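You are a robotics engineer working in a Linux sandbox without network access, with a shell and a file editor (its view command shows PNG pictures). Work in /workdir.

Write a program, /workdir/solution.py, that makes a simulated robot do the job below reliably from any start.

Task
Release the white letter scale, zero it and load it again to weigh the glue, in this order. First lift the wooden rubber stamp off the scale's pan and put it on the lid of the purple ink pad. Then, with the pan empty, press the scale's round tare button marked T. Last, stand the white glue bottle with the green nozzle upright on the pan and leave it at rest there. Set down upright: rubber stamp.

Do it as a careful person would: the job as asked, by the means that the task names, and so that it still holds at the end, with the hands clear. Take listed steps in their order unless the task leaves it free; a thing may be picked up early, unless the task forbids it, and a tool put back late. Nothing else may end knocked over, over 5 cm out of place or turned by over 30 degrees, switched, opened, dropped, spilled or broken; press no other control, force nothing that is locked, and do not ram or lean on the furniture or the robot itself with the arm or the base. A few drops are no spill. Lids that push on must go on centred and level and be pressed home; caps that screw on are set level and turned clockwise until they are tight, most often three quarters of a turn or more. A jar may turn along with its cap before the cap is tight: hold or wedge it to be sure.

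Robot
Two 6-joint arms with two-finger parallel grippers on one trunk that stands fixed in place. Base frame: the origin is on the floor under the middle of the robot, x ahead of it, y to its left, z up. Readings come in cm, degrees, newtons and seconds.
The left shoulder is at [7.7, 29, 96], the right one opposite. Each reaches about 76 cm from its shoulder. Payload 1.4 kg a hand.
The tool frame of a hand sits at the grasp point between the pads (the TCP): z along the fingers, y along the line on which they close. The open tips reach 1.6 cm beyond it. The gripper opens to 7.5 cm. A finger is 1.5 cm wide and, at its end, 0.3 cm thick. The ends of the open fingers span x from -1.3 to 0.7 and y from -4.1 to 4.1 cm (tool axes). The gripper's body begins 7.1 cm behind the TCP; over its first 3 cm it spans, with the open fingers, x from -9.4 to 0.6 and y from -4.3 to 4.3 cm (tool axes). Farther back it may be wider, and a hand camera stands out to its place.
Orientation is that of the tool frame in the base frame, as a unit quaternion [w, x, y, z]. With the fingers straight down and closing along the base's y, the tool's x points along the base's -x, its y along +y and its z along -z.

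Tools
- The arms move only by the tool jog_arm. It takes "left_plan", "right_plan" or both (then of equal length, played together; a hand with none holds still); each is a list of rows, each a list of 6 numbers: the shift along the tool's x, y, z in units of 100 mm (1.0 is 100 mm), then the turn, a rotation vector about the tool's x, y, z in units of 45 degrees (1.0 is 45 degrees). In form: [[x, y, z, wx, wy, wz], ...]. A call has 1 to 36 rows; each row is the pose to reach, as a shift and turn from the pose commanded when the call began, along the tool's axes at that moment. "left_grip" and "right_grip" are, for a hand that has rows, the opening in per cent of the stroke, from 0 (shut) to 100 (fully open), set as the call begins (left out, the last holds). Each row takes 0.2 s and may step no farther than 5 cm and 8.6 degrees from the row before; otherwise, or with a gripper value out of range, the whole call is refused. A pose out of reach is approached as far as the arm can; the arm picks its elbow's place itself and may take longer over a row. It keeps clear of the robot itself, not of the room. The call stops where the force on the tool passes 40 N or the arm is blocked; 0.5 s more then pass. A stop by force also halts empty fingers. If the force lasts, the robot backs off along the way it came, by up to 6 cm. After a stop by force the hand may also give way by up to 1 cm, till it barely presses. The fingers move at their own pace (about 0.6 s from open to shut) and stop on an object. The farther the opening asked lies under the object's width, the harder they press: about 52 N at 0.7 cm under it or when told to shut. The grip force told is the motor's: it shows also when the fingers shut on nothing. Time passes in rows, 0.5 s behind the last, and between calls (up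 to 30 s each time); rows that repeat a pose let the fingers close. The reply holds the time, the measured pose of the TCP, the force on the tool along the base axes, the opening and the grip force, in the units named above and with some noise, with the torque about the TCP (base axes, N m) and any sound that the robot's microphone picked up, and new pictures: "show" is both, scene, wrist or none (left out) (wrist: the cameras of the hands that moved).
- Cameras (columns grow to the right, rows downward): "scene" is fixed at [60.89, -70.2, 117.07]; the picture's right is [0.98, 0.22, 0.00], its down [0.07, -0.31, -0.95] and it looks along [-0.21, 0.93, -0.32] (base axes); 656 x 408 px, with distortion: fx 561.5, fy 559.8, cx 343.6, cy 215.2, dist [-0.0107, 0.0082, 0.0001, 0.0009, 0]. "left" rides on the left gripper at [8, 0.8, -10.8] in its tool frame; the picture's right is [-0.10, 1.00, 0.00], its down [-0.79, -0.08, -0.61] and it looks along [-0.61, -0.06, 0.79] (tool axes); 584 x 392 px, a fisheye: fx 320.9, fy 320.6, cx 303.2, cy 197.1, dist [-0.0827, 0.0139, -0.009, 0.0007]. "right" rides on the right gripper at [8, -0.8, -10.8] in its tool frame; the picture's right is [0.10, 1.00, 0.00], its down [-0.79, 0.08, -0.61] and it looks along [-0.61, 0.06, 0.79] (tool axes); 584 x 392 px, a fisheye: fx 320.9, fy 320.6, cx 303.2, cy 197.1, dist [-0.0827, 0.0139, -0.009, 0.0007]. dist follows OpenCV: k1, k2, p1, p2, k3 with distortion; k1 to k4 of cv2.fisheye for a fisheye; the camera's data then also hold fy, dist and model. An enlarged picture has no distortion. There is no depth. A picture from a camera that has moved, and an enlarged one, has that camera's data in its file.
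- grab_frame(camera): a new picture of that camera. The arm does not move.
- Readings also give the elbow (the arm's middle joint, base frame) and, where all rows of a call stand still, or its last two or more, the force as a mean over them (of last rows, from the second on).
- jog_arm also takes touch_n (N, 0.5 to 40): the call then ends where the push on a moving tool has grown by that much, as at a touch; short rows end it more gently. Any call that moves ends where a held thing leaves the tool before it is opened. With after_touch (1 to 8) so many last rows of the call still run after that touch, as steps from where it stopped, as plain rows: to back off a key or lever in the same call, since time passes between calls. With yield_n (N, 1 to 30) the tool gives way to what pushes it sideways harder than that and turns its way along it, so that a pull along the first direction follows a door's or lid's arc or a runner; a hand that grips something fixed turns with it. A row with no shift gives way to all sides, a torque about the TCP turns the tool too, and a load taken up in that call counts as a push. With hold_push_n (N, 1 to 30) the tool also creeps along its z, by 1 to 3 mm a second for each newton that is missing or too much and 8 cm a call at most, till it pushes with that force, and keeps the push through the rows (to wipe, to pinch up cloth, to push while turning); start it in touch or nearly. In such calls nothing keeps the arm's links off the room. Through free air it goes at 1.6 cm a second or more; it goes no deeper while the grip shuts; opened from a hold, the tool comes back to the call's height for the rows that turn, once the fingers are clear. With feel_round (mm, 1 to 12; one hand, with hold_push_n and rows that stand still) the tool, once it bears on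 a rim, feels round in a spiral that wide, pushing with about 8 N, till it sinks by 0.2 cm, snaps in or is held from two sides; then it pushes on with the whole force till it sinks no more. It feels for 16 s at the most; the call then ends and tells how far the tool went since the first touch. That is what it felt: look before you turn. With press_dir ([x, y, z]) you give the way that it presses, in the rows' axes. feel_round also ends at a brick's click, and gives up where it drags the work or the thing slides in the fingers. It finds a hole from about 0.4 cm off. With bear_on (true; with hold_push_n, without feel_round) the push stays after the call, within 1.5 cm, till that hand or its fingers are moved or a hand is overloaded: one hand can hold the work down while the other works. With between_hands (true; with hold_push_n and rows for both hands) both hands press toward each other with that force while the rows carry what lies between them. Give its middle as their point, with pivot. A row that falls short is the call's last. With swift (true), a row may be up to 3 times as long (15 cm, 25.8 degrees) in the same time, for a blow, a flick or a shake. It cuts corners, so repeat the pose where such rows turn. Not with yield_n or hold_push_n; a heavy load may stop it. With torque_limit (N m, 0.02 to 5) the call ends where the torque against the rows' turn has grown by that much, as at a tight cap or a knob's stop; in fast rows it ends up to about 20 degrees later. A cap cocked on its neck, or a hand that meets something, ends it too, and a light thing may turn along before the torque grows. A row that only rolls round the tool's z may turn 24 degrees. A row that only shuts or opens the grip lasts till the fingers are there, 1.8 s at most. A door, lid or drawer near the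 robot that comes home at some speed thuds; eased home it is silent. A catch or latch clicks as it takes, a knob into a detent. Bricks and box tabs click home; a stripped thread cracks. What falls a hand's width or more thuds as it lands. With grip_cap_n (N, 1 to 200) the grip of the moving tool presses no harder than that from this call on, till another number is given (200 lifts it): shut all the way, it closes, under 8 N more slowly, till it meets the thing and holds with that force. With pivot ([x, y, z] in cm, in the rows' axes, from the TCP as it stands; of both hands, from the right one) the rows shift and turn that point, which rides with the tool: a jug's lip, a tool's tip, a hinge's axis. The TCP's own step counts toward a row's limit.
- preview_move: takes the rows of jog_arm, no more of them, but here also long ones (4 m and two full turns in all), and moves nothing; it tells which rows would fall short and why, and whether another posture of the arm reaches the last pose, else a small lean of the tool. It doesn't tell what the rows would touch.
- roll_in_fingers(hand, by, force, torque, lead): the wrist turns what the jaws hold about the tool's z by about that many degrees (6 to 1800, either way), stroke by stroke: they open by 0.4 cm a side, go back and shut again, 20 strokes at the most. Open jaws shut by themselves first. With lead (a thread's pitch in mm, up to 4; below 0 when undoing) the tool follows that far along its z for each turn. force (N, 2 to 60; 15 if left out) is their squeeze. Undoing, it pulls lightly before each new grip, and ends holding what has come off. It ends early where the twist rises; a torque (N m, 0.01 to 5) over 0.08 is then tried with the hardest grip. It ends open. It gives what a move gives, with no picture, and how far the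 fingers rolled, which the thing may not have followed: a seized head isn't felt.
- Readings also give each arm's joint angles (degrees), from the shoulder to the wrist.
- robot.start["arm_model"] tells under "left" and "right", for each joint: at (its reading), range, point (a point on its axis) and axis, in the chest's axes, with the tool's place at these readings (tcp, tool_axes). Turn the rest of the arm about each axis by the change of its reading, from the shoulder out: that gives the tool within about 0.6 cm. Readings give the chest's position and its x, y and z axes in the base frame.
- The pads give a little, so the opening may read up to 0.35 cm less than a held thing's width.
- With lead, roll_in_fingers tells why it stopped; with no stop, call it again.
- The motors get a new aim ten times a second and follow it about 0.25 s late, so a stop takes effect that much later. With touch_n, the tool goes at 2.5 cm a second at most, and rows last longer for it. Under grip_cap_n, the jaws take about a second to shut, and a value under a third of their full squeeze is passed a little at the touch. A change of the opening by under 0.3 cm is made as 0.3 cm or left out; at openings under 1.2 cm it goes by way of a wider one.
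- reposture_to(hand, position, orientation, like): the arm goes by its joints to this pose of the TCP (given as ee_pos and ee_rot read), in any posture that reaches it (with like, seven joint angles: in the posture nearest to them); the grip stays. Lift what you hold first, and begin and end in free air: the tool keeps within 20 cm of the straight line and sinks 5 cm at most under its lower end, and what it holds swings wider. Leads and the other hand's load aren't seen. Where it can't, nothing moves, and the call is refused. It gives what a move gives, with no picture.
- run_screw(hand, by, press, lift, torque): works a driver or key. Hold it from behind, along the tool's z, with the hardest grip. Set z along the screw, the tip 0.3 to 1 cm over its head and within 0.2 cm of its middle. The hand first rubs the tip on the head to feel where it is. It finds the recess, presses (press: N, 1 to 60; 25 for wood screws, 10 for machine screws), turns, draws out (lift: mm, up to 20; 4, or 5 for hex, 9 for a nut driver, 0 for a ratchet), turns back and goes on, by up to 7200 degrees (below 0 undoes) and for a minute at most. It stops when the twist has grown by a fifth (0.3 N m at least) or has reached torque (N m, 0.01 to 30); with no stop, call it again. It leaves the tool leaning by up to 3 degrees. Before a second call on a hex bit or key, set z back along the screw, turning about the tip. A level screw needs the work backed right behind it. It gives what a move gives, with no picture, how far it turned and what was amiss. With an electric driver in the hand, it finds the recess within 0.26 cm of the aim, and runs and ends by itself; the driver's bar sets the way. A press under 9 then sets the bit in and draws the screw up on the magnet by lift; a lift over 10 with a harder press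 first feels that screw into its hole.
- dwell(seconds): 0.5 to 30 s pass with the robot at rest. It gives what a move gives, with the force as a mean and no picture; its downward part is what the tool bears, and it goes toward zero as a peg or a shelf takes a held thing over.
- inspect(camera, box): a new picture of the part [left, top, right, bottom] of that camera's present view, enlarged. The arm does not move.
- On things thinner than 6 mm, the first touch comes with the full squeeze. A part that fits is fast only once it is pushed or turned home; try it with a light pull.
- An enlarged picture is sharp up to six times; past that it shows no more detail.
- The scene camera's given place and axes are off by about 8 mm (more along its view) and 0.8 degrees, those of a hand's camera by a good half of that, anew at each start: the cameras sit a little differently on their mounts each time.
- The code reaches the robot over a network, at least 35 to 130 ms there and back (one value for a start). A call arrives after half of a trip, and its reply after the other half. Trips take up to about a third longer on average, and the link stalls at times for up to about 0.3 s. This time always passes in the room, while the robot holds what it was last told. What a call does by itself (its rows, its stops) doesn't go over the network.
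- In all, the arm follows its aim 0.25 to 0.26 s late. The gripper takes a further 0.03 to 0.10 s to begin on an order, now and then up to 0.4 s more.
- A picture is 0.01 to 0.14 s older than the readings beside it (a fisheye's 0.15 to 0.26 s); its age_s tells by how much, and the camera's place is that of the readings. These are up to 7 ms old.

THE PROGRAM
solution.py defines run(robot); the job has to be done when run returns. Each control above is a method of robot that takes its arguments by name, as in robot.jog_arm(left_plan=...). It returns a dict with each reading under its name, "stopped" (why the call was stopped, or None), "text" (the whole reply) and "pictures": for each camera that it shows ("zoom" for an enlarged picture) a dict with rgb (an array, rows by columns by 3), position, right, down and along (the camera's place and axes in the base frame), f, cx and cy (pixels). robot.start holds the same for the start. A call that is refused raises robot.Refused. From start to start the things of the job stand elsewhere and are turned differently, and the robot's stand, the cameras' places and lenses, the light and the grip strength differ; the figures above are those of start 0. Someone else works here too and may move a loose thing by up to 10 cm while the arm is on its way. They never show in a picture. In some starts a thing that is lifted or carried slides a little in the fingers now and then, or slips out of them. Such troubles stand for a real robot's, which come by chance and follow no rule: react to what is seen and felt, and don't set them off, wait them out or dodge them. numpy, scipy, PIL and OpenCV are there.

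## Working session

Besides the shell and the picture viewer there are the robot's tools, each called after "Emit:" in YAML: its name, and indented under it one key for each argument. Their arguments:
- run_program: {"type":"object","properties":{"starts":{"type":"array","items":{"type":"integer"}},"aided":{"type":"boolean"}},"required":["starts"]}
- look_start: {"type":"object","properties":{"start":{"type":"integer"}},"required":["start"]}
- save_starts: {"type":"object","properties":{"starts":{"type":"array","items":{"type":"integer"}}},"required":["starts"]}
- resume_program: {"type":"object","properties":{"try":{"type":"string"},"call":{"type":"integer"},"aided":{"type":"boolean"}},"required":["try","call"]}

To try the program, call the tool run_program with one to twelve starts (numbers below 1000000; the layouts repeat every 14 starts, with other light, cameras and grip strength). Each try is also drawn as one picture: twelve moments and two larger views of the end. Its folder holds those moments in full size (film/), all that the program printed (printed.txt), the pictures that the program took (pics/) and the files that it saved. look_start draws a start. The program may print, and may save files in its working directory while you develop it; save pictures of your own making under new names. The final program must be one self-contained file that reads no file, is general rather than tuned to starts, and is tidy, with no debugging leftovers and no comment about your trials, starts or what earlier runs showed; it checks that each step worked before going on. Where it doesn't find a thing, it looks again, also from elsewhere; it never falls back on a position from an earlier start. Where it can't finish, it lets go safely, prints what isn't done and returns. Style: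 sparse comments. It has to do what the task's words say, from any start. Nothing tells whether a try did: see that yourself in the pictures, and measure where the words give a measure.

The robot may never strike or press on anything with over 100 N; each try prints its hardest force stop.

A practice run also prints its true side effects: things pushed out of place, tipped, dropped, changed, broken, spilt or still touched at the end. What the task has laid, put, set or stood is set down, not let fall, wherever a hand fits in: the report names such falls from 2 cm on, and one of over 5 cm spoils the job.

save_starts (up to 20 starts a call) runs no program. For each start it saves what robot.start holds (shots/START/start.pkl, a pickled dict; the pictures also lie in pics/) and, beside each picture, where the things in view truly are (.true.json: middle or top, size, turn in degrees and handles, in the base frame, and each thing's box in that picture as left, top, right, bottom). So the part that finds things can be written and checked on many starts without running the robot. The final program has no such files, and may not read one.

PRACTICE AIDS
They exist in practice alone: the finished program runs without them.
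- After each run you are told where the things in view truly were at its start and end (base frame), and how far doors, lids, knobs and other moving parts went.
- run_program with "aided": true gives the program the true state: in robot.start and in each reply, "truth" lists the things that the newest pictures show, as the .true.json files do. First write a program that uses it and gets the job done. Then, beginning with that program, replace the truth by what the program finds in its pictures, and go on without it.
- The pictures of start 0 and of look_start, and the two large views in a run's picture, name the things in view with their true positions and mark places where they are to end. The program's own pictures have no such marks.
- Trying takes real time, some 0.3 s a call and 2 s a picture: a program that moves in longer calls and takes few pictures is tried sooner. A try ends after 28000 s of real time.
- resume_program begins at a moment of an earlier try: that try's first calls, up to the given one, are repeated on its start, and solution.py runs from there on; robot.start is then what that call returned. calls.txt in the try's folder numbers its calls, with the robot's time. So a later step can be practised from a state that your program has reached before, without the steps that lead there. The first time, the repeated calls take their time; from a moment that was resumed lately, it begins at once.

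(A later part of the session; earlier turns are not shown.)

Emit:
run_program:
  starts: [2012,2013,2014,2015,2016,2017,2018,2019,2020,2021,2022,2023]

```text
start 2012: the program ran to its end; ended at 143 s after 137 calls; force stops 0; side effects: none; picture: runs/021_start2012/film.png
truly, at the start (base frame, cm): rubber stamp middle [62.4, -3.0, 79.2], turned 34.0 degrees; ink pad middle [61.9, 21.8, 76.6], turned -48.0 degrees; letter scale tare button middle [53.0, -11.4, 77.9], slid to -0.0 (shut 0.0, open 0.2); glue bottle middle [69.8, 9.7, 84.2], turned -75.0 degrees; letter scale pan top [56.4, -0.1, 77.8], turned -45.0 degrees; letter scale middle [55.2, -1.4, 76.9], turned -45.0 degrees; left table drawer middle [33.0, 28.8, 66.4], slid to 0.0 (shut 0.0, open 31.0); ink pad lid middle [62.1, 21.9, 77.4], turned to -0.0 degrees (shut 0.0, open 125.0); glue nozzle middle [69.8, 9.7, 93.5], turned to 0.0 degrees (shut 0.0, open 180.0)
truly, at the end (base frame, cm): rubber stamp middle [62.3, 22.0, 78.9], turned 55.0 degrees; ink pad middle [61.7, 21.7, 76.6], turned -47.0 degrees; letter scale tare button middle [53.0, -11.4, 77.9], slid to -0.0 (shut 0.0, open 0.2); glue bottle middle [57.2, -0.5, 86.0], turned -73.0 degrees; letter scale pan top [56.4, -0.1, 77.8], turned -45.0 degrees; letter middle [39.6, 53.7, 76.0], its own corners [[28.8, 49.1, 76.0], [36.9, 42.3, 76.0], [50.4, 58.4, 76.0], [42.3, 65.2, 76.0]], 100% lying open; left table drawer middle [33.0, 28.8, 66.4], slid to 0.0 (shut 0.0, open 31.0); ink pad lid middle [61.9, 21.8, 77.4], turned to -0.0 degrees (shut 0.0, open 125.0); glue nozzle middle [57.2, -0.5, 95.3], turned to 0.0 degrees (shut 0.0, open 180.0); long wide paper wedge middle [66.0, 34.4, 76.0], its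 own corners [[60.7, 33.5, 76.1], [60.8, 31.6, 76.0], [71.3, 36.2, 76.1], [60.7, 33.5, 76.1]], 100% lying open; long thin paper wedge middle [65.6, 33.0, 76.0], its own corners [[60.9, 31.5, 76.0], [61.5, 30.2, 76.0], [70.2, 35.0, 76.0], [69.8, 35.2, 76.0]], 100% lying open; chrysanthemum spray middle [59.4, 41.8, 78.2], turned -45.0 degrees; paper strip middle [65.0, 39.0, 76.0], its own corners [[62.5, 38.8, 76.0], [67.3, 37.8, 76.0], [67.7, 39.5, 76.0], [62.8, 40.1, 76.0]], 100% lying open
truly, parts that move: letter scale tare button slides from 0 (shut) to 2 (open) mm: -0 at the start, -0 to 2 on the way, -0 at the end; left table drawer slides from 0 (shut) to 310 (open) mm: 0 at the start, 0 to 0 on the way, 0 at the end; ink pad lid turns from 0 (shut) to 125 (open) degrees: -0 at the start, -0 to -0 on the way, -0 at the end; glue nozzle turns from 0 (shut) to 180 (open) degrees: 0 at the start, 0 to 0 on the way, 0 at the end; right table drawer slides from 0 (shut) to 310 (open) mm: 0 at the start, 0 to 0 on the way, 0 at the end
Done.

start 2013: the program ran to its end; ended at 125 s after 120 calls; force stops 0; side effects: none; picture: runs/021_start2013/film.png
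truly, at the start (base frame, cm): rubber stamp middle [47.4, 5.5, 79.2], turned 126.0 degrees; ink pad middle [56.5, 21.0, 76.6], turned -42.0 degrees; letter scale tare button middle [45.9, -11.4, 77.9], slid to -0.0 (shut 0.0, open 0.2); glue bottle middle [63.6, 10.7, 84.2], turned 30.0 degrees; letter scale pan top [49.4, -0.1, 77.8], turned -45.0 degrees; letter scale middle [48.1, -1.4, 76.9], turned -45.0 degrees; glue nozzle middle [63.6, 10.7, 93.5], turned to 0.0 degrees (shut 0.0, open 180.0); ink pad lid middle [56.6, 21.1, 77.4], turned to -0.0 degrees (shut 0.0, open 125.0); left table drawer middle [25.9, 28.8, 66.4], slid to 0.0 (shut 0.0, open 31.0); long thin paper wedge middle [58.5, 33.0, 76.0], its own corners [[53.8, 31.5, 76.0], [54.4, 30.3, 76.0], [63.1, 35.0, 76.0], [62.7, 35.2, 76.0]], 100% lying open; long wide paper wedge middle [58.9, 34.4, 76.0], its own corners [[53.6, 33.5, 76.1], [53.7, 31.6, 76.0], [64.2, 36.2, 76.1], [53.6, 33.5, 76.1]], 100% lying open; paper scrap middle [59.1, 36.9, 76.0], its own corners [[58.4, 36.7, 76.0], [58.4, 35.4, 76.0], [59.9, 37.7, 76.0], [59.9, 37.8, 76.0]], 100% lying open; paper strip middle [59.9, 36.5, 76.0], its own corners [[57.8, 34.5, 76.0], [57.8, 34.5, 76.0], [61.5, 38.1, 76.0], [59.9, 37.4, 76.0]], 100% lying open; paper scrap middle [60.7, 35.6, 76.0], its own corners [[60.0, 35.4, 76.0], [60.0, 35.4, 76.0], [61.2, 35.4, 76.0], [60.4, 36.2, 76.0]], 100% lying open; paper strip middle [58.0, 39.1, 76.0], its own corners [[55.4, 38.8, 76.0], [60.2, 37.9, 76.0], [60.6, 39.5, 76.0], [55.7, 40.1, 76.0]], 100% lying open
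truly, at the end (base frame, cm): rubber stamp middle [57.0, 20.8, 78.9], turned 140.0 degrees; ink pad middle [56.5, 21.0, 76.6], turned -42.0 degrees; letter scale tare button middle [45.9, -11.4, 77.9], slid to -0.0 (shut 0.0, open 0.2); glue bottle middle [49.7, 0.3, 86.0], turned 31.0 degrees; letter scale pan top [49.4, -0.1, 77.8], turned -45.0 degrees; left table drawer middle [25.9, 28.8, 66.4], slid to 0.0 (shut 0.0, open 31.0); letter middle [32.5, 53.8, 76.0], its own corners [[21.7, 49.1, 76.0], [29.8, 42.3, 76.0], [43.3, 58.4, 76.0], [35.2, 65.2, 76.0]], 100% lying open; ink pad lid middle [56.6, 21.1, 77.4], turned to -0.0 degrees (shut 0.0, open 125.0); long wide paper wedge middle [58.9, 34.4, 76.0], its own corners [[53.6, 33.5, 76.1], [53.7, 31.6, 76.0], [64.2, 36.2, 76.1], [53.6, 33.5, 76.1]], 100% lying open; glue nozzle middle [49.7, 0.3, 95.3], turned to 0.0 degrees (shut 0.0, open 180.0); long thin paper wedge middle [58.5, 33.0, 76.0], its own corners [[53.8, 31.5, 76.0], [54.4, 30.3, 76.0], [63.1, 35.0, 76.0], [62.7, 35.2, 76.0]], 100% lying open; paper strip middle [58.0, 39.1, 76.0], its own corners [[55.4, 38.8, 76.0], [60.2, 37.9, 76.0], [60.6, 39.5, 76.0], [55.7, 40.1, 76.0]], 100% lying open; chrysanthemum spray middle [52.3, 41.9, 78.2], turned -45.0 degrees; paper scrap middle [59.1, 36.9, 76.0], its own corners [[58.4, 36.7, 76.0], [58.4, 35.4, 76.0], [59.9, 37.7, 76.0], [59.9, 37.8, 76.0]], 100% lying open; paper strip middle [59.9, 36.5, 76.0], its own corners [[57.8, 34.5, 76.0], [57.8, 34.5, 76.0], [61.5, 38.1, 76.0], [59.9, 37.4, 76.0]], 100% lying open; paper scrap middle [60.7, 35.6, 76.0], its own corners [[60.0, 35.4, 76.0], [60.0, 35.4, 76.0], [61.2, 35.4, 76.0], [60.4, 36.2, 76.0]], 100% lying open
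truly, parts that move: letter scale tare button slides from 0 (shut) to 2 (open) mm: -0 at the start, -0 to 2 on the way, -0 at the end; glue nozzle turns from 0 (shut) to 180 (open) degrees: 0 at the start, 0 to 0 on the way, 0 at the end; ink pad lid turns from 0 (shut) to 125 (open) degrees: -0 at the start, -0 to -0 on the way, -0 at the end; left table drawer slides from 0 (shut) to 310 (open) mm: 0 at the start, 0 to 0 on the way, 0 at the end; right table drawer slides from 0 (shut) to 310 (open) mm: 0 at the start, 0 to 0 on the way, 0 at the end
Done.

start 2014: the program ran to its end; ended at 133 s after 130 calls; force stops 0; side effects: none; picture: runs/021_start2014/film.png
truly, at the start (base frame, cm): rubber stamp middle [59.1, -4.1, 79.2], turned -132.0 degrees; ink pad middle [60.8, 15.9, 76.6], turned -46.0 degrees; letter scale tare button middle [49.4, -14.9, 77.9], slid to -0.0 (shut 0.0, open 0.2); glue bottle middle [67.9, 2.9, 84.2], turned 39.0 degrees; letter scale pan top [52.9, -3.7, 77.8], turned -45.0 degrees; letter scale middle [51.6, -4.9, 76.9], turned -45.0 degrees; left table drawer middle [29.5, 25.2, 66.4], slid to 0.0 (shut 0.0, open 31.0); ink pad lid middle [60.9, 16.0, 77.4], turned to -0.0 degrees (shut 0.0, open 125.0); glue nozzle middle [67.9, 2.9, 93.5], turned to 0.0 degrees (shut 0.0, open 180.0)
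truly, at the end (base frame, cm): rubber stamp middle [61.3, 15.9, 78.9], turned -136.0 degrees; ink pad middle [60.8, 15.9, 76.6], turned -46.0 degrees; letter scale tare button middle [49.4, -14.9, 77.9], slid to -0.0 (shut 0.0, open 0.2); glue bottle middle [53.0, -3.5, 86.0], turned 40.0 degrees; letter scale pan top [52.9, -3.7, 77.8], turned -45.0 degrees; letter middle [36.0, 50.2, 76.0], its own corners [[25.3, 45.5, 76.0], [33.3, 38.8, 76.0], [46.8, 54.9, 76.0], [38.8, 61.6, 76.0]], 100% lying open; left table drawer middle [29.5, 25.2, 66.4], slid to 0.0 (shut 0.0, open 31.0); glue nozzle middle [53.0, -3.5, 95.3], turned to 0.0 degrees (shut 0.0, open 180.0); chrysanthemum spray middle [55.9, 38.3, 78.2], turned -45.0 degrees; long wide paper wedge middle [62.5, 30.9, 76.0], its own corners [[57.1, 30.0, 76.1], [57.2, 28.1, 76.0], [67.7, 32.6, 76.1], [57.1, 30.0, 76.1]], 100% lying open; long thin paper wedge middle [62.0, 29.5, 76.0], its own corners [[57.3, 28.0, 76.0], [57.9, 26.7, 76.0], [66.7, 31.5, 76.0], [66.3, 31.7, 76.0]], 100% lying open; paper strip middle [61.5, 35.5, 76.0], its own corners [[58.9, 35.3, 76.0], [63.7, 34.3, 76.0], [64.1, 36.0, 76.0], [59.2, 36.5, 76.0]], 100% lying open; paper scrap middle [62.7, 33.4, 76.0], its own corners [[61.9, 33.1, 76.0], [62.0, 31.9, 76.0], [63.4, 34.1, 76.0], [63.4, 34.2, 76.0]], 100% lying open; paper strip middle [63.4, 32.9, 76.0], its own corners [[61.4, 30.9, 76.0], [61.4, 30.9, 76.0], [65.1, 34.6, 76.0], [63.4, 33.9, 76.0]], 100% lying open; letter scale middle [51.6, -4.9, 76.9], turned -45.0 degrees; ink pad lid middle [60.9, 16.0, 77.4], turned to -0.0 degrees (shut 0.0, open 125.0)
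truly, parts that move: letter scale tare button slides from 0 (shut) to 2 (open) mm: -0 at the start, -0 to 2 on the way, -0 at the end; left table drawer slides from 0 (shut) to 310 (open) mm: 0 at the start, 0 to 0 on the way, 0 at the end; ink pad lid turns from 0 (shut) to 125 (open) degrees: -0 at the start, -0 to -0 on the way, -0 at the end; glue nozzle turns from 0 (shut) to 180 (open) degrees: 0 at the start, 0 to 0 on the way, 0 at the end; right table drawer slides from 0 (shut) to 310 (open) mm: 0 at the start, 0 to 0 on the way, 0 at the end
Done.

start 2015: the program ran to its end; ended at 130 s after 123 calls; force stops 0; side effects: none; picture: runs/021_start2015/film.png
truly, at the start (base frame, cm): rubber stamp middle [60.0, 6.8, 79.2], turned -19.0 degrees; ink pad middle [62.9, 17.9, 76.6], turned -77.0 degrees; letter scale tare button middle [49.4, -7.8, 77.9], slid to -0.0 (shut 0.0, open 0.2); glue bottle middle [71.9, 5.2, 84.2], turned -55.0 degrees; letter scale pan top [52.9, 3.4, 77.8], turned -45.0 degrees; letter scale middle [51.6, 2.1, 76.9], turned -45.0 degrees; left table drawer middle [29.5, 32.3, 66.4], slid to 0.0 (shut 0.0, open 31.0); ink pad lid middle [63.0, 17.9, 77.4], turned to -0.0 degrees (shut 0.0, open 125.0)
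truly, at the end (base frame, cm): rubber stamp middle [63.4, 17.9, 78.9], turned -13.0 degrees; ink pad middle [62.9, 17.9, 76.6], turned -77.0 degrees; letter scale tare button middle [49.4, -7.8, 77.9], slid to -0.0 (shut 0.0, open 0.2); glue bottle middle [53.5, 3.0, 86.0], turned -49.0 degrees; letter scale pan top [52.9, 3.4, 77.8], turned -45.0 degrees; left table drawer middle [29.5, 32.3, 66.4], slid to 0.0 (shut 0.0, open 31.0); letter middle [36.1, 57.3, 76.0], its own corners [[25.3, 52.6, 76.0], [33.3, 45.9, 76.0], [46.8, 61.9, 76.0], [38.8, 68.7, 76.0]], 100% lying open; glue nozzle middle [53.5, 3.0, 95.3], turned to 0.0 degrees (shut 0.0, open 180.0); long wide paper wedge middle [62.5, 37.9, 76.0], its own corners [[57.1, 37.0, 76.1], [57.2, 35.1, 76.0], [67.8, 39.7, 76.1], [57.1, 37.0, 76.1]], 100% lying open; long thin paper wedge middle [62.1, 36.5, 76.0], its own corners [[57.3, 35.0, 76.0], [57.9, 33.8, 76.0], [66.7, 38.5, 76.0], [66.3, 38.7, 76.0]], 100% lying open; paper strip middle [61.5, 42.6, 76.0], its own corners [[58.9, 42.3, 76.0], [63.7, 41.4, 76.0], [64.1, 43.0, 76.0], [59.2, 43.6, 76.0]], 100% lying open; chrysanthemum spray middle [55.9, 45.4, 78.2], turned -45.0 degrees; paper strip middle [63.4, 40.0, 76.0], its own corners [[61.4, 38.0, 76.0], [61.4, 38.0, 76.0], [65.1, 41.6, 76.0], [63.4, 40.9, 76.0]], 100% lying open; ink pad lid middle [63.0, 17.9, 77.4], turned to -0.0 degrees (shut 0.0, open 125.0)
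truly, parts that move: letter scale tare button slides from 0 (shut) to 2 (open) mm: -0 at the start, -0 to 2 on the way, -0 at the end; left table drawer slides from 0 (shut) to 310 (open) mm: 0 at the start, 0 to 0 on the way, 0 at the end; ink pad lid turns from 0 (shut) to 125 (open) degrees: -0 at the start, -0 to -0 on the way, -0 at the end; glue nozzle turns from 0 (shut) to 180 (open) degrees: 0 at the start, 0 to 0 on the way, 0 at the end; right table drawer slides from 0 (shut) to 310 (open) mm: 0 at the start, 0 to 0 on the way, 0 at the end
Done.

start 2016: the program ran to its end; ended at 119 s after 124 calls; force stops 0; side effects: none; picture: runs/021_start2016/film.png
truly, at the start (base frame, cm): rubber stamp middle [57.0, -1.3, 79.2], turned 25.0 degrees; ink pad middle [61.6, 14.1, 76.6], turned -47.0 degrees; letter scale tare button middle [45.9, -11.4, 77.9], slid to -0.0 (shut 0.0, open 0.2); glue bottle middle [68.1, -2.4, 84.2], turned 27.0 degrees; letter scale pan top [49.4, -0.1, 77.8], turned -45.0 degrees; letter scale middle [48.1, -1.4, 76.9], turned -45.0 degrees; left table drawer middle [25.9, 28.8, 66.4], slid to 0.0 (shut 0.0, open 31.0); glue nozzle middle [68.1, -2.4, 93.5], turned to 0.0 degrees (shut 0.0, open 180.0); ink pad lid middle [61.7, 14.2, 77.4], turned to -0.0 degrees (shut 0.0, open 125.0); long thin paper wedge middle [58.5, 33.0, 76.0], its own corners [[53.8, 31.5, 76.0], [54.4, 30.3, 76.0], [63.1, 35.0, 76.0], [62.7, 35.2, 76.0]], 100% lying open; long wide paper wedge middle [58.9, 34.4, 76.0], its own corners [[53.6, 33.5, 76.1], [53.7, 31.6, 76.0], [64.2, 36.2, 76.1], [53.6, 33.5, 76.1]], 100% lying open; paper strip middle [59.9, 36.5, 76.0], its own corners [[57.8, 34.5, 76.0], [57.8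, 34.5, 76.0], [61.5, 38.1, 76.0], [59.9, 37.4, 76.0]], 100% lying open; paper strip middle [58.0, 39.1, 76.0], its own corners [[55.4, 38.8, 76.0], [60.2, 37.9, 76.0], [60.6, 39.5, 76.0], [55.7, 40.1, 76.0]], 100% lying open
truly, at the end (base frame, cm): rubber stamp middle [62.1, 14.1, 78.9], turned 43.0 degrees; ink pad middle [61.5, 14.1, 76.6], turned -47.0 degrees; letter scale tare button middle [45.9, -11.4, 77.9], slid to -0.0 (shut 0.0, open 0.2); glue bottle middle [50.1, 0.4, 86.0], turned 23.0 degrees; letter scale pan top [49.4, -0.1, 77.8], turned -45.0 degrees; letter middle [32.5, 53.8, 76.0], its own corners [[21.7, 49.1, 76.0], [29.8, 42.3, 76.0], [43.3, 58.4, 76.0], [35.2, 65.2, 76.0]], 100% lying open; left table drawer middle [25.9, 28.8, 66.4], slid to 0.0 (shut 0.0, open 31.0); glue nozzle middle [50.1, 0.4, 95.3], turned to 0.0 degrees (shut 0.0, open 180.0); long wide paper wedge middle [58.9, 34.4, 76.0], its own corners [[53.6, 33.5, 76.1], [53.7, 31.6, 76.0], [64.2, 36.2, 76.1], [53.6, 33.5, 76.1]], 100% lying open; long thin paper wedge middle [58.5, 33.0, 76.0], its own corners [[53.8, 31.5, 76.0], [54.4, 30.3, 76.0], [63.1, 35.0, 76.0], [62.7, 35.2, 76.0]], 100% lying open; chrysanthemum spray middle [52.3, 41.9, 78.2], turned -45.0 degrees; paper strip middle [58.0, 39.1, 76.0], its own corners [[55.4, 38.8, 76.0], [60.2, 37.9, 76.0], [60.6, 39.5, 76.0], [55.7, 40.1, 76.0]], 100% lying open; paper strip middle [59.9, 36.5, 76.0], its own corners [[57.8, 34.5, 76.0], [57.8, 34.5, 76.0], [61.5, 38.1, 76.0], [59.9, 37.4, 76.0]], 100% lying open; chrysanthemum spray middle [55.8, 41.3, 78.0], turned -45.0 degrees; short paper wedge middle [62.7, 39.4, 76.0], its own corners [[60.5, 39.1, 76.0], [60.4, 37.4, 76.1], [65.0, 40.6, 76.1], [60.5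, 39.1, 76.0]], 100% lying open; letter scale middle [48.1, -1.4, 76.9], turned -45.0 degrees
truly, parts that move: letter scale tare button slides from 0 (shut) to 2 (open) mm: -0 at the start, -0 to 2 on the way, -0 at the end; left table drawer slides from 0 (shut) to 310 (open) mm: 0 at the start, 0 to 0 on the way, 0 at the end; glue nozzle turns from 0 (shut) to 180 (open) degrees: 0 at the start, 0 to 0 on the way, 0 at the end; ink pad lid turns from 0 (shut) to 125 (open) degrees: -0 at the start, -0 to -0 on the way, -0 at the end; right table drawer slides from 0 (shut) to 310 (open) mm: 0 at the start, 0 to 0 on the way, 0 at the end
Done.

start 2017: the program ran to its end; ended at 151 s after 141 calls; force stops 0; side effects: none; picture: runs/021_start2017/film.png
truly, at the start (base frame, cm): rubber stamp middle [53.5, 12.3, 79.2], turned 50.0 degrees; ink pad middle [57.4, 22.5, 76.6], turned -36.0 degrees; letter scale tare button middle [49.4, -7.8, 77.9], slid to -0.0 (shut 0.0, open 0.2); glue bottle middle [72.1, -0.3, 84.2], turned 105.0 degrees; letter scale pan top [52.9, 3.4, 77.8], turned -45.0 degrees; letter middle [36.1, 57.3, 76.0], its own corners [[25.3, 52.6, 76.0], [33.3, 45.9, 76.0], [46.8, 61.9, 76.0], [38.8, 68.7, 76.0]], 100% lying open; letter scale middle [51.6, 2.1, 76.9], turned -45.0 degrees; left table drawer middle [29.5, 32.3, 66.4], slid to 0.0 (shut 0.0, open 31.0); glass vase middle [36.1, 82.7, 85.0], turned -45.0 degrees; chrysanthemum spray middle [55.9, 45.4, 78.2], turned -45.0 degrees; paper strip middle [61.5, 42.6, 76.0], its own corners [[58.9, 42.3, 76.0], [63.7, 41.4, 76.0], [64.1, 43.0, 76.0], [59.2, 43.6, 76.0]], 100% lying open; long wide paper wedge middle [62.5, 37.9, 76.0], its own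 corners [[57.1, 37.0, 76.1], [57.2, 35.1, 76.0], [67.8, 39.7, 76.1], [57.1, 37.0, 76.1]], 100% lying open; chrysanthemum spray middle [59.3, 44.9, 78.0], turned -45.0 degrees; long thin paper wedge middle [62.1, 36.5, 76.0], its own corners [[57.3, 35.0, 76.0], [57.9, 33.8, 76.0], [66.7, 38.5, 76.0], [66.3, 38.7, 76.0]], 100% lying open
truly, at the end (base frame, cm): rubber stamp middle [57.6, 22.5, 78.9], turned 48.0 degrees; ink pad middle [57.4, 22.5, 76.6], turned -36.0 degrees; letter scale tare button middle [49.4, -7.8, 77.9], slid to -0.0 (shut 0.0, open 0.2); glue bottle middle [53.8, 3.7, 86.0], turned 102.0 degrees; letter scale pan top [52.9, 3.4, 77.8], turned -45.0 degrees; left table drawer middle [29.5, 32.3, 66.4], slid to 0.0 (shut 0.0, open 31.0); letter middle [36.1, 57.3, 76.0], its own corners [[25.3, 52.6, 76.0], [33.3, 45.9, 76.0], [46.8, 61.9, 76.0], [38.8, 68.7, 76.0]], 100% lying open; ink pad lid middle [57.5, 22.6, 77.4], turned to -0.0 degrees (shut 0.0, open 125.0); glue nozzle middle [53.8, 3.7, 95.3], turned to 0.0 degrees (shut 0.0, open 180.0); long wide paper wedge middle [62.5, 37.9, 76.0], its own corners [[57.1, 37.0, 76.1], [57.2, 35.1, 76.0], [67.8, 39.7, 76.1], [57.1, 37.0, 76.1]], 100% lying open; long thin paper wedge middle [62.1, 36.5, 76.0], its own corners [[57.3, 35.0, 76.0], [57.9, 33.8, 76.0], [66.7, 38.5, 76.0], [66.3, 38.7, 76.0]], 100% lying open; paper strip middle [61.5, 42.6, 76.0], its own corners [[58.9, 42.3, 76.0], [63.7, 41.4, 76.0], [64.1, 43.0, 76.0], [59.2, 43.6, 76.0]], 100% lying open; paper scrap middle [62.7, 40.4, 76.0], its own corners [[61.9, 40.2, 76.0], [62.0, 39.0, 76.0], [63.4, 41.2, 76.0], [63.4, 41.3, 76.0]], 100% lying open; chrysanthemum spray middle [55.9, 45.4, 78.2], turned -45.0 degrees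; paper strip middle [63.4, 40.0, 76.0], its own corners [[61.4, 38.0, 76.0], [61.4, 38.0, 76.0], [65.1, 41.6, 76.0], [63.4, 40.9, 76.0]], 100% lying open; paper scrap middle [64.3, 39.1, 76.0], its own corners [[63.6, 38.9, 76.0], [63.6, 38.9, 76.0], [64.8, 38.9, 76.0], [64.0, 39.7, 76.0]], 100% lying open
truly, parts that move: letter scale tare button slides from 0 (shut) to 2 (open) mm: -0 at the start, -0 to 2 on the way, -0 at the end; left table drawer slides from 0 (shut) to 310 (open) mm: 0 at the start, 0 to 0 on the way, 0 at the end; ink pad lid turns from 0 (shut) to 125 (open) degrees: -0 at the start, -0 to -0 on the way, -0 at the end; glue nozzle turns from 0 (shut) to 180 (open) degrees: 0 at the start, 0 to 0 on the way, 0 at the end; right table drawer slides from 0 (shut) to 310 (open) mm: 0 at the start, 0 to 0 on the way, 0 at the end
Setback: the bottle has slipped.
Done.

start 2018: the program ran to its end; ended at 122 s after 123 calls; force stops 0; side effects: none; picture: runs/021_start2018/film.png
truly, at the start (base frame, cm): rubber stamp middle [58.5, 1.9, 79.2], turned 134.0 degrees; ink pad middle [59.0, 16.3, 76.6], turned -61.0 degrees; letter scale tare button middle [49.4, -14.9, 77.9], slid to -0.0 (shut 0.0, open 0.2); glue bottle middle [70.7, -4.7, 84.2], turned 69.0 degrees; letter scale pan top [52.9, -3.7, 77.8], turned -45.0 degrees; letter scale middle [51.6, -4.9, 76.9], turned -45.0 degrees; left table drawer middle [29.5, 25.2, 66.4], slid to 0.0 (shut 0.0, open 31.0); ink pad lid middle [59.2, 16.4, 77.4], turned to -0.0 degrees (shut 0.0, open 125.0); long thin paper wedge middle [62.1, 29.4, 76.0], its own corners [[57.3, 28.0, 76.0], [57.9, 26.7, 76.0], [66.7, 31.4, 76.0], [66.3, 31.7, 76.0]], 100%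 lying open; glue nozzle middle [70.7, -4.7, 93.5], turned to 0.0 degrees (shut 0.0, open 180.0); long wide paper wedge middle [62.5, 30.8, 76.0], its own corners [[57.1, 30.0, 76.1], [57.2, 28.1, 76.0], [67.8, 32.6, 76.1], [57.1, 30.0, 76.1]], 100% lying open; letter middle [36.1, 50.2, 76.0], its own corners [[25.3, 45.5, 76.0], [33.3, 38.8, 76.0], [46.8, 54.9, 76.0], [38.8, 61.6, 76.0]], 100% lying open
truly, at the end (base frame, cm): rubber stamp middle [59.4, 16.4, 78.9], turned 135.0 degrees; ink pad middle [59.0, 16.3, 76.6], turned -61.0 degrees; letter scale tare button middle [49.4, -14.9, 77.9], slid to -0.0 (shut 0.0, open 0.2); glue bottle middle [54.0, -3.3, 86.0], turned 56.0 degrees; letter scale pan top [52.9, -3.7, 77.8], turned -45.0 degrees; letter middle [36.1, 50.2, 76.0], its own corners [[25.3, 45.5, 76.0], [33.3, 38.8, 76.0], [46.8, 54.9, 76.0], [38.8, 61.6, 76.0]], 100% lying open; left table drawer middle [29.5, 25.2, 66.4], slid to 0.0 (shut 0.0, open 31.0); glue nozzle middle [54.0, -3.3, 95.3], turned to 0.0 degrees (shut 0.0, open 180.0); chrysanthemum spray middle [55.9, 38.3, 78.2], turned -45.0 degrees; long wide paper wedge middle [62.5, 30.8, 76.0], its own corners [[57.1, 30.0, 76.1], [57.2, 28.1, 76.0], [67.8, 32.6, 76.1], [57.1, 30.0, 76.1]], 100% lying open; long thin paper wedge middle [62.1, 29.4, 76.0], its own corners [[57.3, 28.0, 76.0], [57.9, 26.7, 76.0], [66.7, 31.4, 76.0], [66.3, 31.7, 76.0]], 100% lying open; paper strip middle [61.5, 35.5, 76.0], its own corners [[58.9, 35.3, 76.0], [63.7, 34.3, 76.0], [64.1, 36.0, 76.0], [59.2, 36.5, 76.0]], 100% lying open; letter scale middle [51.6, -4.9, 76.9], turned -45.0 degrees; ink pad lid middle [59.2, 16.4, 77.4], turned to -0.0 degrees (shut 0.0, open 125.0); paper scrap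 middle [62.7, 33.3, 76.0], its own corners [[61.9, 33.1, 76.0], [62.0, 31.9, 76.0], [63.4, 34.1, 76.0], [63.4, 34.2, 76.0]], 100% lying open; paper strip middle [63.4, 32.9, 76.0], its own corners [[61.4, 30.9, 76.0], [61.4, 30.9, 76.0], [65.1, 34.5, 76.0], [63.4, 33.8, 76.0]], 100% lying open
truly, parts that move: letter scale tare button slides from 0 (shut) to 2 (open) mm: -0 at the start, -0 to 2 on the way, -0 at the end; left table drawer slides from 0 (shut) to 310 (open) mm: 0 at the start, 0 to 0 on the way, 0 at the end; ink pad lid turns from 0 (shut) to 125 (open) degrees: -0 at the start, -0 to -0 on the way, -0 at the end; glue nozzle turns from 0 (shut) to 180 (open) degrees: 0 at the start, 0 to 0 on the way, 0 at the end; right table drawer slides from 0 (shut) to 310 (open) mm: 0 at the start, 0 to 0 on the way, 0 at the end
Done.

start 2019: the program ran to its end; ended at 120 s after 123 calls; force stops 0; side effects: none; picture: runs/021_start2019/film.png
truly, at the start (base frame, cm): rubber stamp middle [53.0, -4.6, 79.2], turned 133.0 degrees; ink pad middle [41.6, 22.9, 76.6], turned -39.0 degrees; letter scale tare button middle [45.9, -11.4, 77.9], slid to -0.0 (shut 0.0, open 0.2); glue bottle middle [62.6, 5.9, 84.2], turned 153.0 degrees; letter scale pan top [49.4, -0.1, 77.8], turned -45.0 degrees; ink pad lid middle [41.7, 23.0, 77.4], turned to -0.0 degrees (shut 0.0, open 125.0); letter scale middle [48.1, -1.4, 76.9], turned -45.0 degrees; glue nozzle middle [62.7, 5.9, 93.5], turned to 0.0 degrees (shut 0.0, open 180.0); left table drawer middle [25.9, 28.8, 66.4], slid to 0.0 (shut 0.0, open 31.0)
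truly, at the end (base frame, cm): rubber stamp middle [42.5, 23.0, 78.9], turned 139.0 degrees; ink pad middle [41.6, 22.9, 76.6], turned -39.0 degrees; letter scale tare button middle [45.9, -11.4, 77.9], slid to -0.0 (shut 0.0, open 0.2); glue bottle middle [49.9, 0.4, 86.0], turned 156.0 degrees; letter scale pan top [49.4, -0.1, 77.8], turned -45.0 degrees; ink pad lid middle [41.7, 23.0, 77.4], turned to -0.0 degrees (shut 0.0, open 125.0); letter middle [32.5, 53.7, 76.0], its own corners [[21.8, 49.1, 76.0], [29.8, 42.3, 76.0], [43.3, 58.4, 76.0], [35.3, 65.2, 76.0]], 100% lying open; left table drawer middle [25.9, 28.8, 66.4], slid to 0.0 (shut 0.0, open 31.0); glue nozzle middle [49.9, 0.4, 95.3], turned to 0.0 degrees (shut 0.0, open 180.0); long wide paper wedge middle [58.9, 34.4, 76.0], its own corners [[53.6, 33.5, 76.1], [53.7, 31.6, 76.0], [64.2, 36.2, 76.1], [53.6, 33.5, 76.1]], 100% lying open; long thin paper wedge middle [58.5, 33.0, 76.0], its own corners [[53.8, 31.5, 76.0], [54.4, 30.2, 76.0], [63.2, 35.0, 76.0], [62.7, 35.2, 76.0]], 100% lying open; chrysanthemum spray middle [52.4, 41.8, 78.2], turned -45.0 degrees; paper strip middle [58.0, 39.0, 76.0], its own corners [[55.4, 38.8, 76.0], [60.2, 37.8, 76.0], [60.6, 39.5, 76.0], [55.7, 40.1, 76.0]], 100% lying open; paper strip middle [59.9, 36.5, 76.0], its own corners [[57.8, 34.4, 76.0], [57.8, 34.4, 76.0], [61.5, 38.1, 76.0], [59.9, 37.4, 76.0]], 100% lying open; chrysanthemum spray middle [55.8, 41.3, 78.0], turned -45.0 degrees; short paper wedge middle [62.7, 39.4, 76.0], its own corners [[60.5, 39.0, 76.0], [60.4, 37.4, 76.1], [65.0, 40.6, 76.1], [60.5, 39.0, 76.0]], 100% lying open
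truly, parts that move: letter scale tare button slides from 0 (shut) to 2 (open) mm: -0 at the start, -0 to 2 on the way, -0 at the end; ink pad lid turns from 0 (shut) to 125 (open) degrees: -0 at the start, -0 to -0 on the way, -0 at the end; glue nozzle turns from 0 (shut) to 180 (open) degrees: 0 at the start, 0 to 0 on the way, 0 at the end; left table drawer slides from 0 (shut) to 310 (open) mm: 0 at the start, 0 to 0 on the way, 0 at the end; right table drawer slides from 0 (shut) to 310 (open) mm: 0 at the start, 0 to 0 on the way, 0 at the end
Done.

start 2020: the program ran to its end; ended at 160 s after 151 calls; force stops 0; side effects: none; picture: runs/021_start2020/film.png
truly, at the start (base frame, cm): rubber stamp middle [60.0, -6.4, 79.2], turned 95.0 degrees; ink pad middle [59.4, 11.5, 76.6], turned -38.0 degrees; letter scale tare button middle [53.0, -18.4, 77.9], slid to -0.0 (shut 0.0, open 0.2); glue bottle middle [70.0, 3.7, 84.2], turned 135.0 degrees; letter scale pan top [56.4, -7.2, 77.8], turned -45.0 degrees; left table drawer middle [33.0, 21.7, 66.4], slid to 0.0 (shut 0.0, open 31.0); letter scale middle [55.2, -8.5, 76.9], turned -45.0 degrees; ink pad lid middle [59.5, 11.6, 77.4], turned to -0.0 degrees (shut 0.0, open 125.0); glue nozzle middle [70.0, 3.7, 93.5], turned to 0.0 degrees (shut 0.0, open 180.0); long thin paper wedge middle [65.6, 25.9, 76.0], its own corners [[60.8, 24.5, 76.0], [61.5, 23.2, 76.0], [70.2, 27.9, 76.0], [69.8, 28.2, 76.0]], 100% lying open; long wide paper wedge middle [66.0, 27.3, 76.0], its own corners [[60.7, 26.5, 76.1], [60.7, 24.6, 76.0], [71.3, 29.1, 76.1], [60.7, 26.5, 76.1]], 100% lying open; letter middle [39.6, 46.7, 76.0], its own corners [[28.8, 42.0, 76.0], [36.9, 35.3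, 76.0], [50.3, 51.4, 76.0], [42.3, 58.1, 76.0]], 100% lying open
truly, at the end (base frame, cm): rubber stamp middle [59.1, 11.1, 78.9], turned 128.0 degrees; ink pad middle [59.4, 11.5, 76.6], turned -38.0 degrees; letter scale tare button middle [53.0, -18.4, 77.9], slid to -0.0 (shut 0.0, open 0.2); glue bottle middle [56.7, -7.2, 86.0], turned 132.0 degrees; letter scale pan top [56.4, -7.2, 77.8], turned -45.0 degrees; letter middle [39.6, 46.7, 76.0], its own corners [[28.8, 42.0, 76.0], [36.9, 35.3, 76.0], [50.3, 51.4, 76.0], [42.3, 58.1, 76.0]], 100% lying open; left table drawer middle [33.0, 21.7, 66.4], slid to 0.0 (shut 0.0, open 31.0); glue nozzle middle [56.7, -7.2, 95.3], turned to 0.0 degrees (shut 0.0, open 180.0); letter scale middle [55.2, -8.5, 76.9], turned -45.0 degrees; chrysanthemum spray middle [59.4, 34.8, 78.2], turned -45.0 degrees; ink pad lid middle [59.5, 11.6, 77.4], turned to -0.0 degrees (shut 0.0, open 125.0); long wide paper wedge middle [66.0, 27.3, 76.0], its own corners [[60.7, 26.5, 76.1], [60.7, 24.6, 76.0], [71.3, 29.1, 76.1], [60.7, 26.5, 76.1]], 100% lying open; paper strip middle [65.0, 32.0, 76.0], its own corners [[62.4, 31.7, 76.0], [67.2, 30.8, 76.0], [67.7, 32.5, 76.0], [62.8, 33.0, 76.0]], 100% lying open; long thin paper wedge middle [65.6, 25.9, 76.0], its own corners [[60.8, 24.5, 76.0], [61.5, 23.2, 76.0], [70.2, 27.9, 76.0], [69.8, 28.2, 76.0]], 100% lying open
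truly, parts that move: letter scale tare button slides from 0 (shut) to 2 (open) mm: -0 at the start, -0 to 2 on the way, -0 at the end; left table drawer slides from 0 (shut) to 310 (open) mm: 0 at the start, 0 to 0 on the way, 0 at the end; ink pad lid turns from 0 (shut) to 125 (open) degrees: -0 at the start, -0 to -0 on the way, -0 at the end; glue nozzle turns from 0 (shut) to 180 (open) degrees: 0 at the start, 0 to 0 on the way, 0 at the end; right table drawer slides from 0 (shut) to 310 (open) mm: 0 at the start, 0 to 0 on the way, 0 at the end
Setback: the bottle has slipped.
Done.

start 2021: the program ran to its end; ended at 154 s after 154 calls; force stops 0; side effects: none; picture: runs/021_start2021/film.png
truly, at the start (base frame, cm): rubber stamp middle [53.2, -1.1, 79.2], turned 8.0 degrees; ink pad middle [48.0, 19.4, 76.6], turned 44.0 degrees; letter scale tare button middle [45.9, -11.4, 77.9], slid to -0.0 (shut 0.0, open 0.2); glue bottle middle [62.3, 14.9, 84.2], turned 35.0 degrees; letter scale pan top [49.4, -0.1, 77.8], turned -45.0 degrees; letter scale middle [48.1, -1.4, 76.9], turned -45.0 degrees; ink pad lid middle [47.9, 19.6, 77.4], turned to -0.0 degrees (shut 0.0, open 125.0); glue nozzle middle [62.3, 14.9, 93.5], turned to 0.0 degrees (shut 0.0, open 180.0); left table drawer middle [25.9, 28.8, 66.4], slid to 0.0 (shut 0.0, open 31.0); long thin paper wedge middle [58.5, 33.0, 76.0], its own corners [[53.8, 31.5, 76.0], [54.4, 30.2, 76.0], [63.2, 35.0, 76.0], [62.7, 35.2, 76.0]], 100% lying open; long wide paper wedge middle [58.9, 34.4, 76.0], its own corners [[53.6, 33.5, 76.1], [53.7, 31.6, 76.0], [64.2, 36.2, 76.1], [53.6, 33.5, 76.1]], 100% lying open; paper scrap middle [59.1, 36.9, 76.0], its own corners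 [[58.4, 36.7, 76.0], [58.4, 35.4, 76.0], [59.9, 37.7, 76.0], [59.9, 37.8, 76.0]], 100% lying open; paper strip middle [59.9, 36.5, 76.0], its own corners [[57.8, 34.4, 76.0], [57.8, 34.4, 76.0], [61.5, 38.1, 76.0], [59.9, 37.4, 76.0]], 100% lying open; paper scrap middle [60.7, 35.6, 76.0], its own corners [[60.0, 35.4, 76.0], [60.0, 35.4, 76.0], [61.2, 35.4, 76.0], [60.4, 36.2, 76.0]], 100% lying open; paper strip middle [58.0, 39.0, 76.0], its own corners [[55.4, 38.8, 76.0], [60.2, 37.8, 76.0], [60.6, 39.5, 76.0], [55.7, 40.1, 76.0]], 100% lying open
truly, at the end (base frame, cm): rubber stamp middle [48.7, 19.3, 78.9], turned 2.0 degrees; ink pad middle [48.0, 19.4, 76.6], turned 44.0 degrees; letter scale tare button middle [45.9, -11.4, 77.9], slid to -0.0 (shut 0.0, open 0.2); glue bottle middle [49.4, -0.2, 86.0], turned 41.0 degrees; letter scale pan top [49.4, -0.1, 77.8], turned -45.0 degrees; letter middle [32.5, 53.7, 76.0], its own corners [[21.8, 49.1, 76.0], [29.8, 42.3, 76.0], [43.3, 58.4, 76.0], [35.3, 65.2, 76.0]], 100% lying open; left table drawer middle [25.9, 28.8, 66.4], slid to 0.0 (shut 0.0, open 31.0); ink pad lid middle [47.9, 19.6, 77.4], turned to -0.0 degrees (shut 0.0, open 125.0); glue nozzle middle [49.4, -0.2, 95.3], turned to 0.0 degrees (shut 0.0, open 180.0); long wide paper wedge middle [58.9, 34.4, 76.0], its own corners [[53.6, 33.5, 76.1], [53.7, 31.6, 76.0], [64.2, 36.2, 76.1], [53.6, 33.5, 76.1]], 100% lying open; long thin paper wedge middle [58.5, 33.0, 76.0], its own corners [[53.8, 31.5, 76.0], [54.4, 30.2, 76.0], [63.2, 35.0, 76.0], [62.7, 35.2, 76.0]], 100% lying open; chrysanthemum spray middle [52.4, 41.8, 78.2], turned -45.0 degrees; paper strip middle [58.0, 39.0, 76.0], its own corners [[55.4, 38.8, 76.0], [60.2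, 37.8, 76.0], [60.6, 39.5, 76.0], [55.7, 40.1, 76.0]], 100% lying open; paper scrap middle [59.1, 36.9, 76.0], its own corners [[58.4, 36.7, 76.0], [58.4, 35.4, 76.0], [59.9, 37.7, 76.0], [59.9, 37.8, 76.0]], 100% lying open; paper strip middle [59.9, 36.5, 76.0], its own corners [[57.8, 34.4, 76.0], [57.8, 34.4, 76.0], [61.5, 38.1, 76.0], [59.9, 37.4, 76.0]], 100% lying open; paper scrap middle [60.7, 35.6, 76.0], its own corners [[60.0, 35.4, 76.0], [60.0, 35.4, 76.0], [61.2, 35.4, 76.0], [60.4, 36.2, 76.0]], 100% lying open
truly, parts that move: letter scale tare button slides from 0 (shut) to 2 (open) mm: -0 at the start, -0 to 2 on the way, -0 at the end; ink pad lid turns from 0 (shut) to 125 (open) degrees: -0 at the start, -0 to -0 on the way, -0 at the end; glue nozzle turns from 0 (shut) to 180 (open) degrees: 0 at the start, 0 to 0 on the way, 0 at the end; left table drawer slides from 0 (shut) to 310 (open) mm: 0 at the start, 0 to 0 on the way, 0 at the end; right table drawer slides from 0 (shut) to 310 (open) mm: 0 at the start, 0 to 0 on the way, 0 at the end
Setback: the bottle has slipped.
Done.

start 2022: the program ran to its end; ended at 153 s after 157 calls; force stops 0; side effects: none; picture: runs/021_start2022/film.png
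truly, at the start (base frame, cm): rubber stamp middle [61.4, -2.1, 79.2], turned 114.0 degrees; ink pad middle [60.6, 15.1, 76.6], turned 121.0 degrees; letter scale tare button middle [49.4, -14.9, 77.9], slid to -0.0 (shut 0.0, open 0.2); glue bottle middle [67.0, 3.9, 84.2], turned -154.0 degrees; letter scale pan top [52.9, -3.7, 77.8], turned -45.0 degrees; letter scale middle [51.6, -4.9, 76.9], turned -45.0 degrees; left table drawer middle [29.5, 25.2, 66.4], slid to 0.0 (shut 0.0, open 31.0); ink pad lid middle [60.5, 15.0, 77.4], turned to -0.0 degrees (shut 0.0, open 125.0); glue nozzle middle [67.0, 3.9, 93.5], turned to 0.0 degrees (shut 0.0, open 180.0); long thin paper wedge middle [62.1, 29.4, 76.0], its own corners [[57.3, 28.0, 76.0], [57.9, 26.7, 76.0], [66.7, 31.4, 76.0], [66.3, 31.7, 76.0]], 100% lying open; long wide paper wedge middle [62.5, 30.8, 76.0], its own corners [[57.1, 30.0, 76.1], [57.2, 28.1, 76.0], [67.8, 32.6, 76.1], [57.1, 30.0, 76.1]], 100% lying open; letter middle [36.1, 50.2, 76.0], its own corners [[25.3, 45.5, 76.0], [33.3, 38.8, 76.0], [46.8, 54.9, 76.0], [38.8, 61.6, 76.0]], 100% lying open; paper strip middle [63.4, 32.9, 76.0], its own corners [[61.4, 30.9, 76.0], [61.4, 30.9, 76.0], [65.1, 34.5, 76.0], [63.4, 33.8, 76.0]], 100% lying open; paper strip middle [61.5, 35.5, 76.0], its own corners [[58.9, 35.3, 76.0], [63.7, 34.3, 76.0], [64.1, 36.0, 76.0], [59.2, 36.5, 76.0]], 100% lying open
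truly, at the end (base frame, cm): rubber stamp middle [61.2, 15.3, 78.9], turned 135.0 degrees; ink pad middle [60.8, 15.3, 76.6], turned 120.0 degrees; letter scale tare button middle [49.4, -14.9, 77.9], slid to -0.0 (shut 0.0, open 0.2); glue bottle middle [53.9, -3.2, 86.0], turned -151.0 degrees; letter scale pan top [52.9, -3.7, 77.8], turned -45.0 degrees; letter middle [36.1, 50.2, 76.0], its own corners [[25.3, 45.5, 76.0], [33.3, 38.8, 76.0], [46.8, 54.9, 76.0], [38.8, 61.6, 76.0]], 100% lying open; left table drawer middle [29.5, 25.2, 66.4], slid to 0.0 (shut 0.0, open 31.0); glue nozzle middle [53.9, -3.2, 95.3], turned to 0.0 degrees (shut 0.0, open 180.0); long wide paper wedge middle [62.5, 30.8, 76.0], its own corners [[57.1, 30.0, 76.1], [57.2, 28.1, 76.0], [67.8, 32.6, 76.1], [57.1, 30.0, 76.1]], 100% lying open; chrysanthemum spray middle [55.9, 38.3, 78.2], turned -45.0 degrees; long thin paper wedge middle [62.1, 29.4, 76.0], its own corners [[57.3, 28.0, 76.0], [57.9, 26.7, 76.0], [66.7, 31.4, 76.0], [66.3, 31.7, 76.0]], 100% lying open; paper strip middle [61.5, 35.5, 76.0], its own corners [[58.9, 35.3, 76.0], [63.7, 34.3, 76.0], [64.1, 36.0, 76.0], [59.2, 36.5, 76.0]], 100% lying open; paper scrap middle [62.7, 33.3, 76.0], its own corners [[61.9, 33.1, 76.0], [62.0, 31.9, 76.0], [63.4, 34.1, 76.0], [63.4, 34.2, 76.0]], 100% lying open; ink pad lid middle [60.7, 15.2, 77.4], turned to -0.0 degrees (shut 0.0, open 125.0); paper strip middle [63.4, 32.9, 76.0], its own corners [[61.4, 30.9, 76.0], [61.4, 30.9, 76.0], [65.1, 34.5, 76.0], [63.4, 33.8, 76.0]], 100% lying open; letter scale middle [51.6, -4.9, 76.9], turned -45.0 degrees
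truly, parts that move: letter scale tare button slides from 0 (shut) to 2 (open) mm: -0 at the start, -0 to 2 on the way, -0 at the end; left table drawer slides from 0 (shut) to 310 (open) mm: 0 at the start, 0 to 0 on the way, 0 at the end; ink pad lid turns from 0 (shut) to 125 (open) degrees: -0 at the start, -0 to -0 on the way, -0 at the end; glue nozzle turns from 0 (shut) to 180 (open) degrees: 0 at the start, 0 to 0 on the way, 0 at the end; right table drawer slides from 0 (shut) to 310 (open) mm: 0 at the start, 0 to 0 on the way, 0 at the end
Setback: the stamp is not on the lid yet.
Done.

start 2023: the program ran to its end; ended at 129 s after 130 calls; force stops 0; side effects: none; picture: runs/021_start2023/film.png
truly, at the start (base frame, cm): rubber stamp middle [57.8, 6.6, 79.2], turned -141.0 degrees; ink pad middle [55.2, 22.7, 76.6], turned 128.0 degrees; letter scale tare button middle [49.4, -7.8, 77.9], slid to -0.0 (shut 0.0, open 0.2); glue bottle middle [68.0, 12.8, 84.2], turned 161.0 degrees; letter scale pan top [52.9, 3.4, 77.8], turned -45.0 degrees; letter scale middle [51.6, 2.1, 76.9], turned -45.0 degrees; ink pad lid middle [55.1, 22.6, 77.4], turned to -0.0 degrees (shut 0.0, open 125.0); left table drawer middle [29.5, 32.3, 66.4], slid to 0.0 (shut 0.0, open 31.0); glue nozzle middle [68.0, 12.8, 93.5], turned to 0.0 degrees (shut 0.0, open 180.0); long thin paper wedge middle [62.1, 36.5, 76.0], its own corners [[57.3, 35.0, 76.0], [57.9, 33.8, 76.0], [66.7, 38.5, 76.0], [66.3, 38.7, 76.0]], 100% lying open; long wide paper wedge middle [62.5, 37.9, 76.0], its own corners [[57.1, 37.0, 76.1], [57.2, 35.1, 76.0], [67.8, 39.7, 76.1], [57.1, 37.0, 76.1]], 100% lying open
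truly, at the end (base frame, cm): rubber stamp middle [55.5, 22.8, 78.9], turned -128.0 degrees; ink pad middle [55.2, 22.7, 76.6], turned 128.0 degrees; letter scale tare button middle [49.4, -7.8, 77.9], slid to -0.0 (shut 0.0, open 0.2); glue bottle middle [53.7, 2.9, 86.0], turned 163.0 degrees; letter scale pan top [52.9, 3.4, 77.8], turned -45.0 degrees; left table drawer middle [29.5, 32.3, 66.4], slid to 0.0 (shut 0.0, open 31.0); letter middle [36.1, 57.3, 76.0], its own corners [[25.3, 52.6, 76.0], [33.3, 45.9, 76.0], [46.8, 61.9, 76.0], [38.8, 68.7, 76.0]], 100% lying open; ink pad lid middle [55.1, 22.6, 77.4], turned to -0.0 degrees (shut 0.0, open 125.0); glue nozzle middle [53.7, 2.9, 95.3], turned to 0.0 degrees (shut 0.0, open 180.0); long wide paper wedge middle [62.5, 37.9, 76.0], its own corners [[57.1, 37.0, 76.1], [57.2, 35.1, 76.0], [67.8, 39.7, 76.1], [57.1, 37.0, 76.1]], 100% lying open; long thin paper wedge middle [62.1, 36.5, 76.0], its own corners [[57.3, 35.0, 76.0], [57.9, 33.8, 76.0], [66.7, 38.5, 76.0], [66.3, 38.7, 76.0]], 100% lying open; paper strip middle [61.5, 42.6, 76.0], its own corners [[58.9, 42.3, 76.0], [63.7, 41.4, 76.0], [64.1, 43.0, 76.0], [59.2, 43.6, 76.0]], 100% lying open; chrysanthemum spray middle [55.9, 45.4, 78.2], turned -45.0 degrees
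truly, parts that move: letter scale tare button slides from 0 (shut) to 2 (open) mm: -0 at the start, -0 to 2 on the way, -0 at the end; ink pad lid turns from 0 (shut) to 125 (open) degrees: -0 at the start, -0 to -0 on the way, -0 at the end; left table drawer slides from 0 (shut) to 310 (open) mm: 0 at the start, 0 to 0 on the way, 0 at the end; glue nozzle turns from 0 (shut) to 180 (open) degrees: 0 at the start, 0 to 0 on the way, 0 at the end; right table drawer slides from 0 (shut) to 310 (open) mm: 0 at the start, 0 to 0 on the way, 0 at the end
Setback: the stamp is not where it was.
Done.
```

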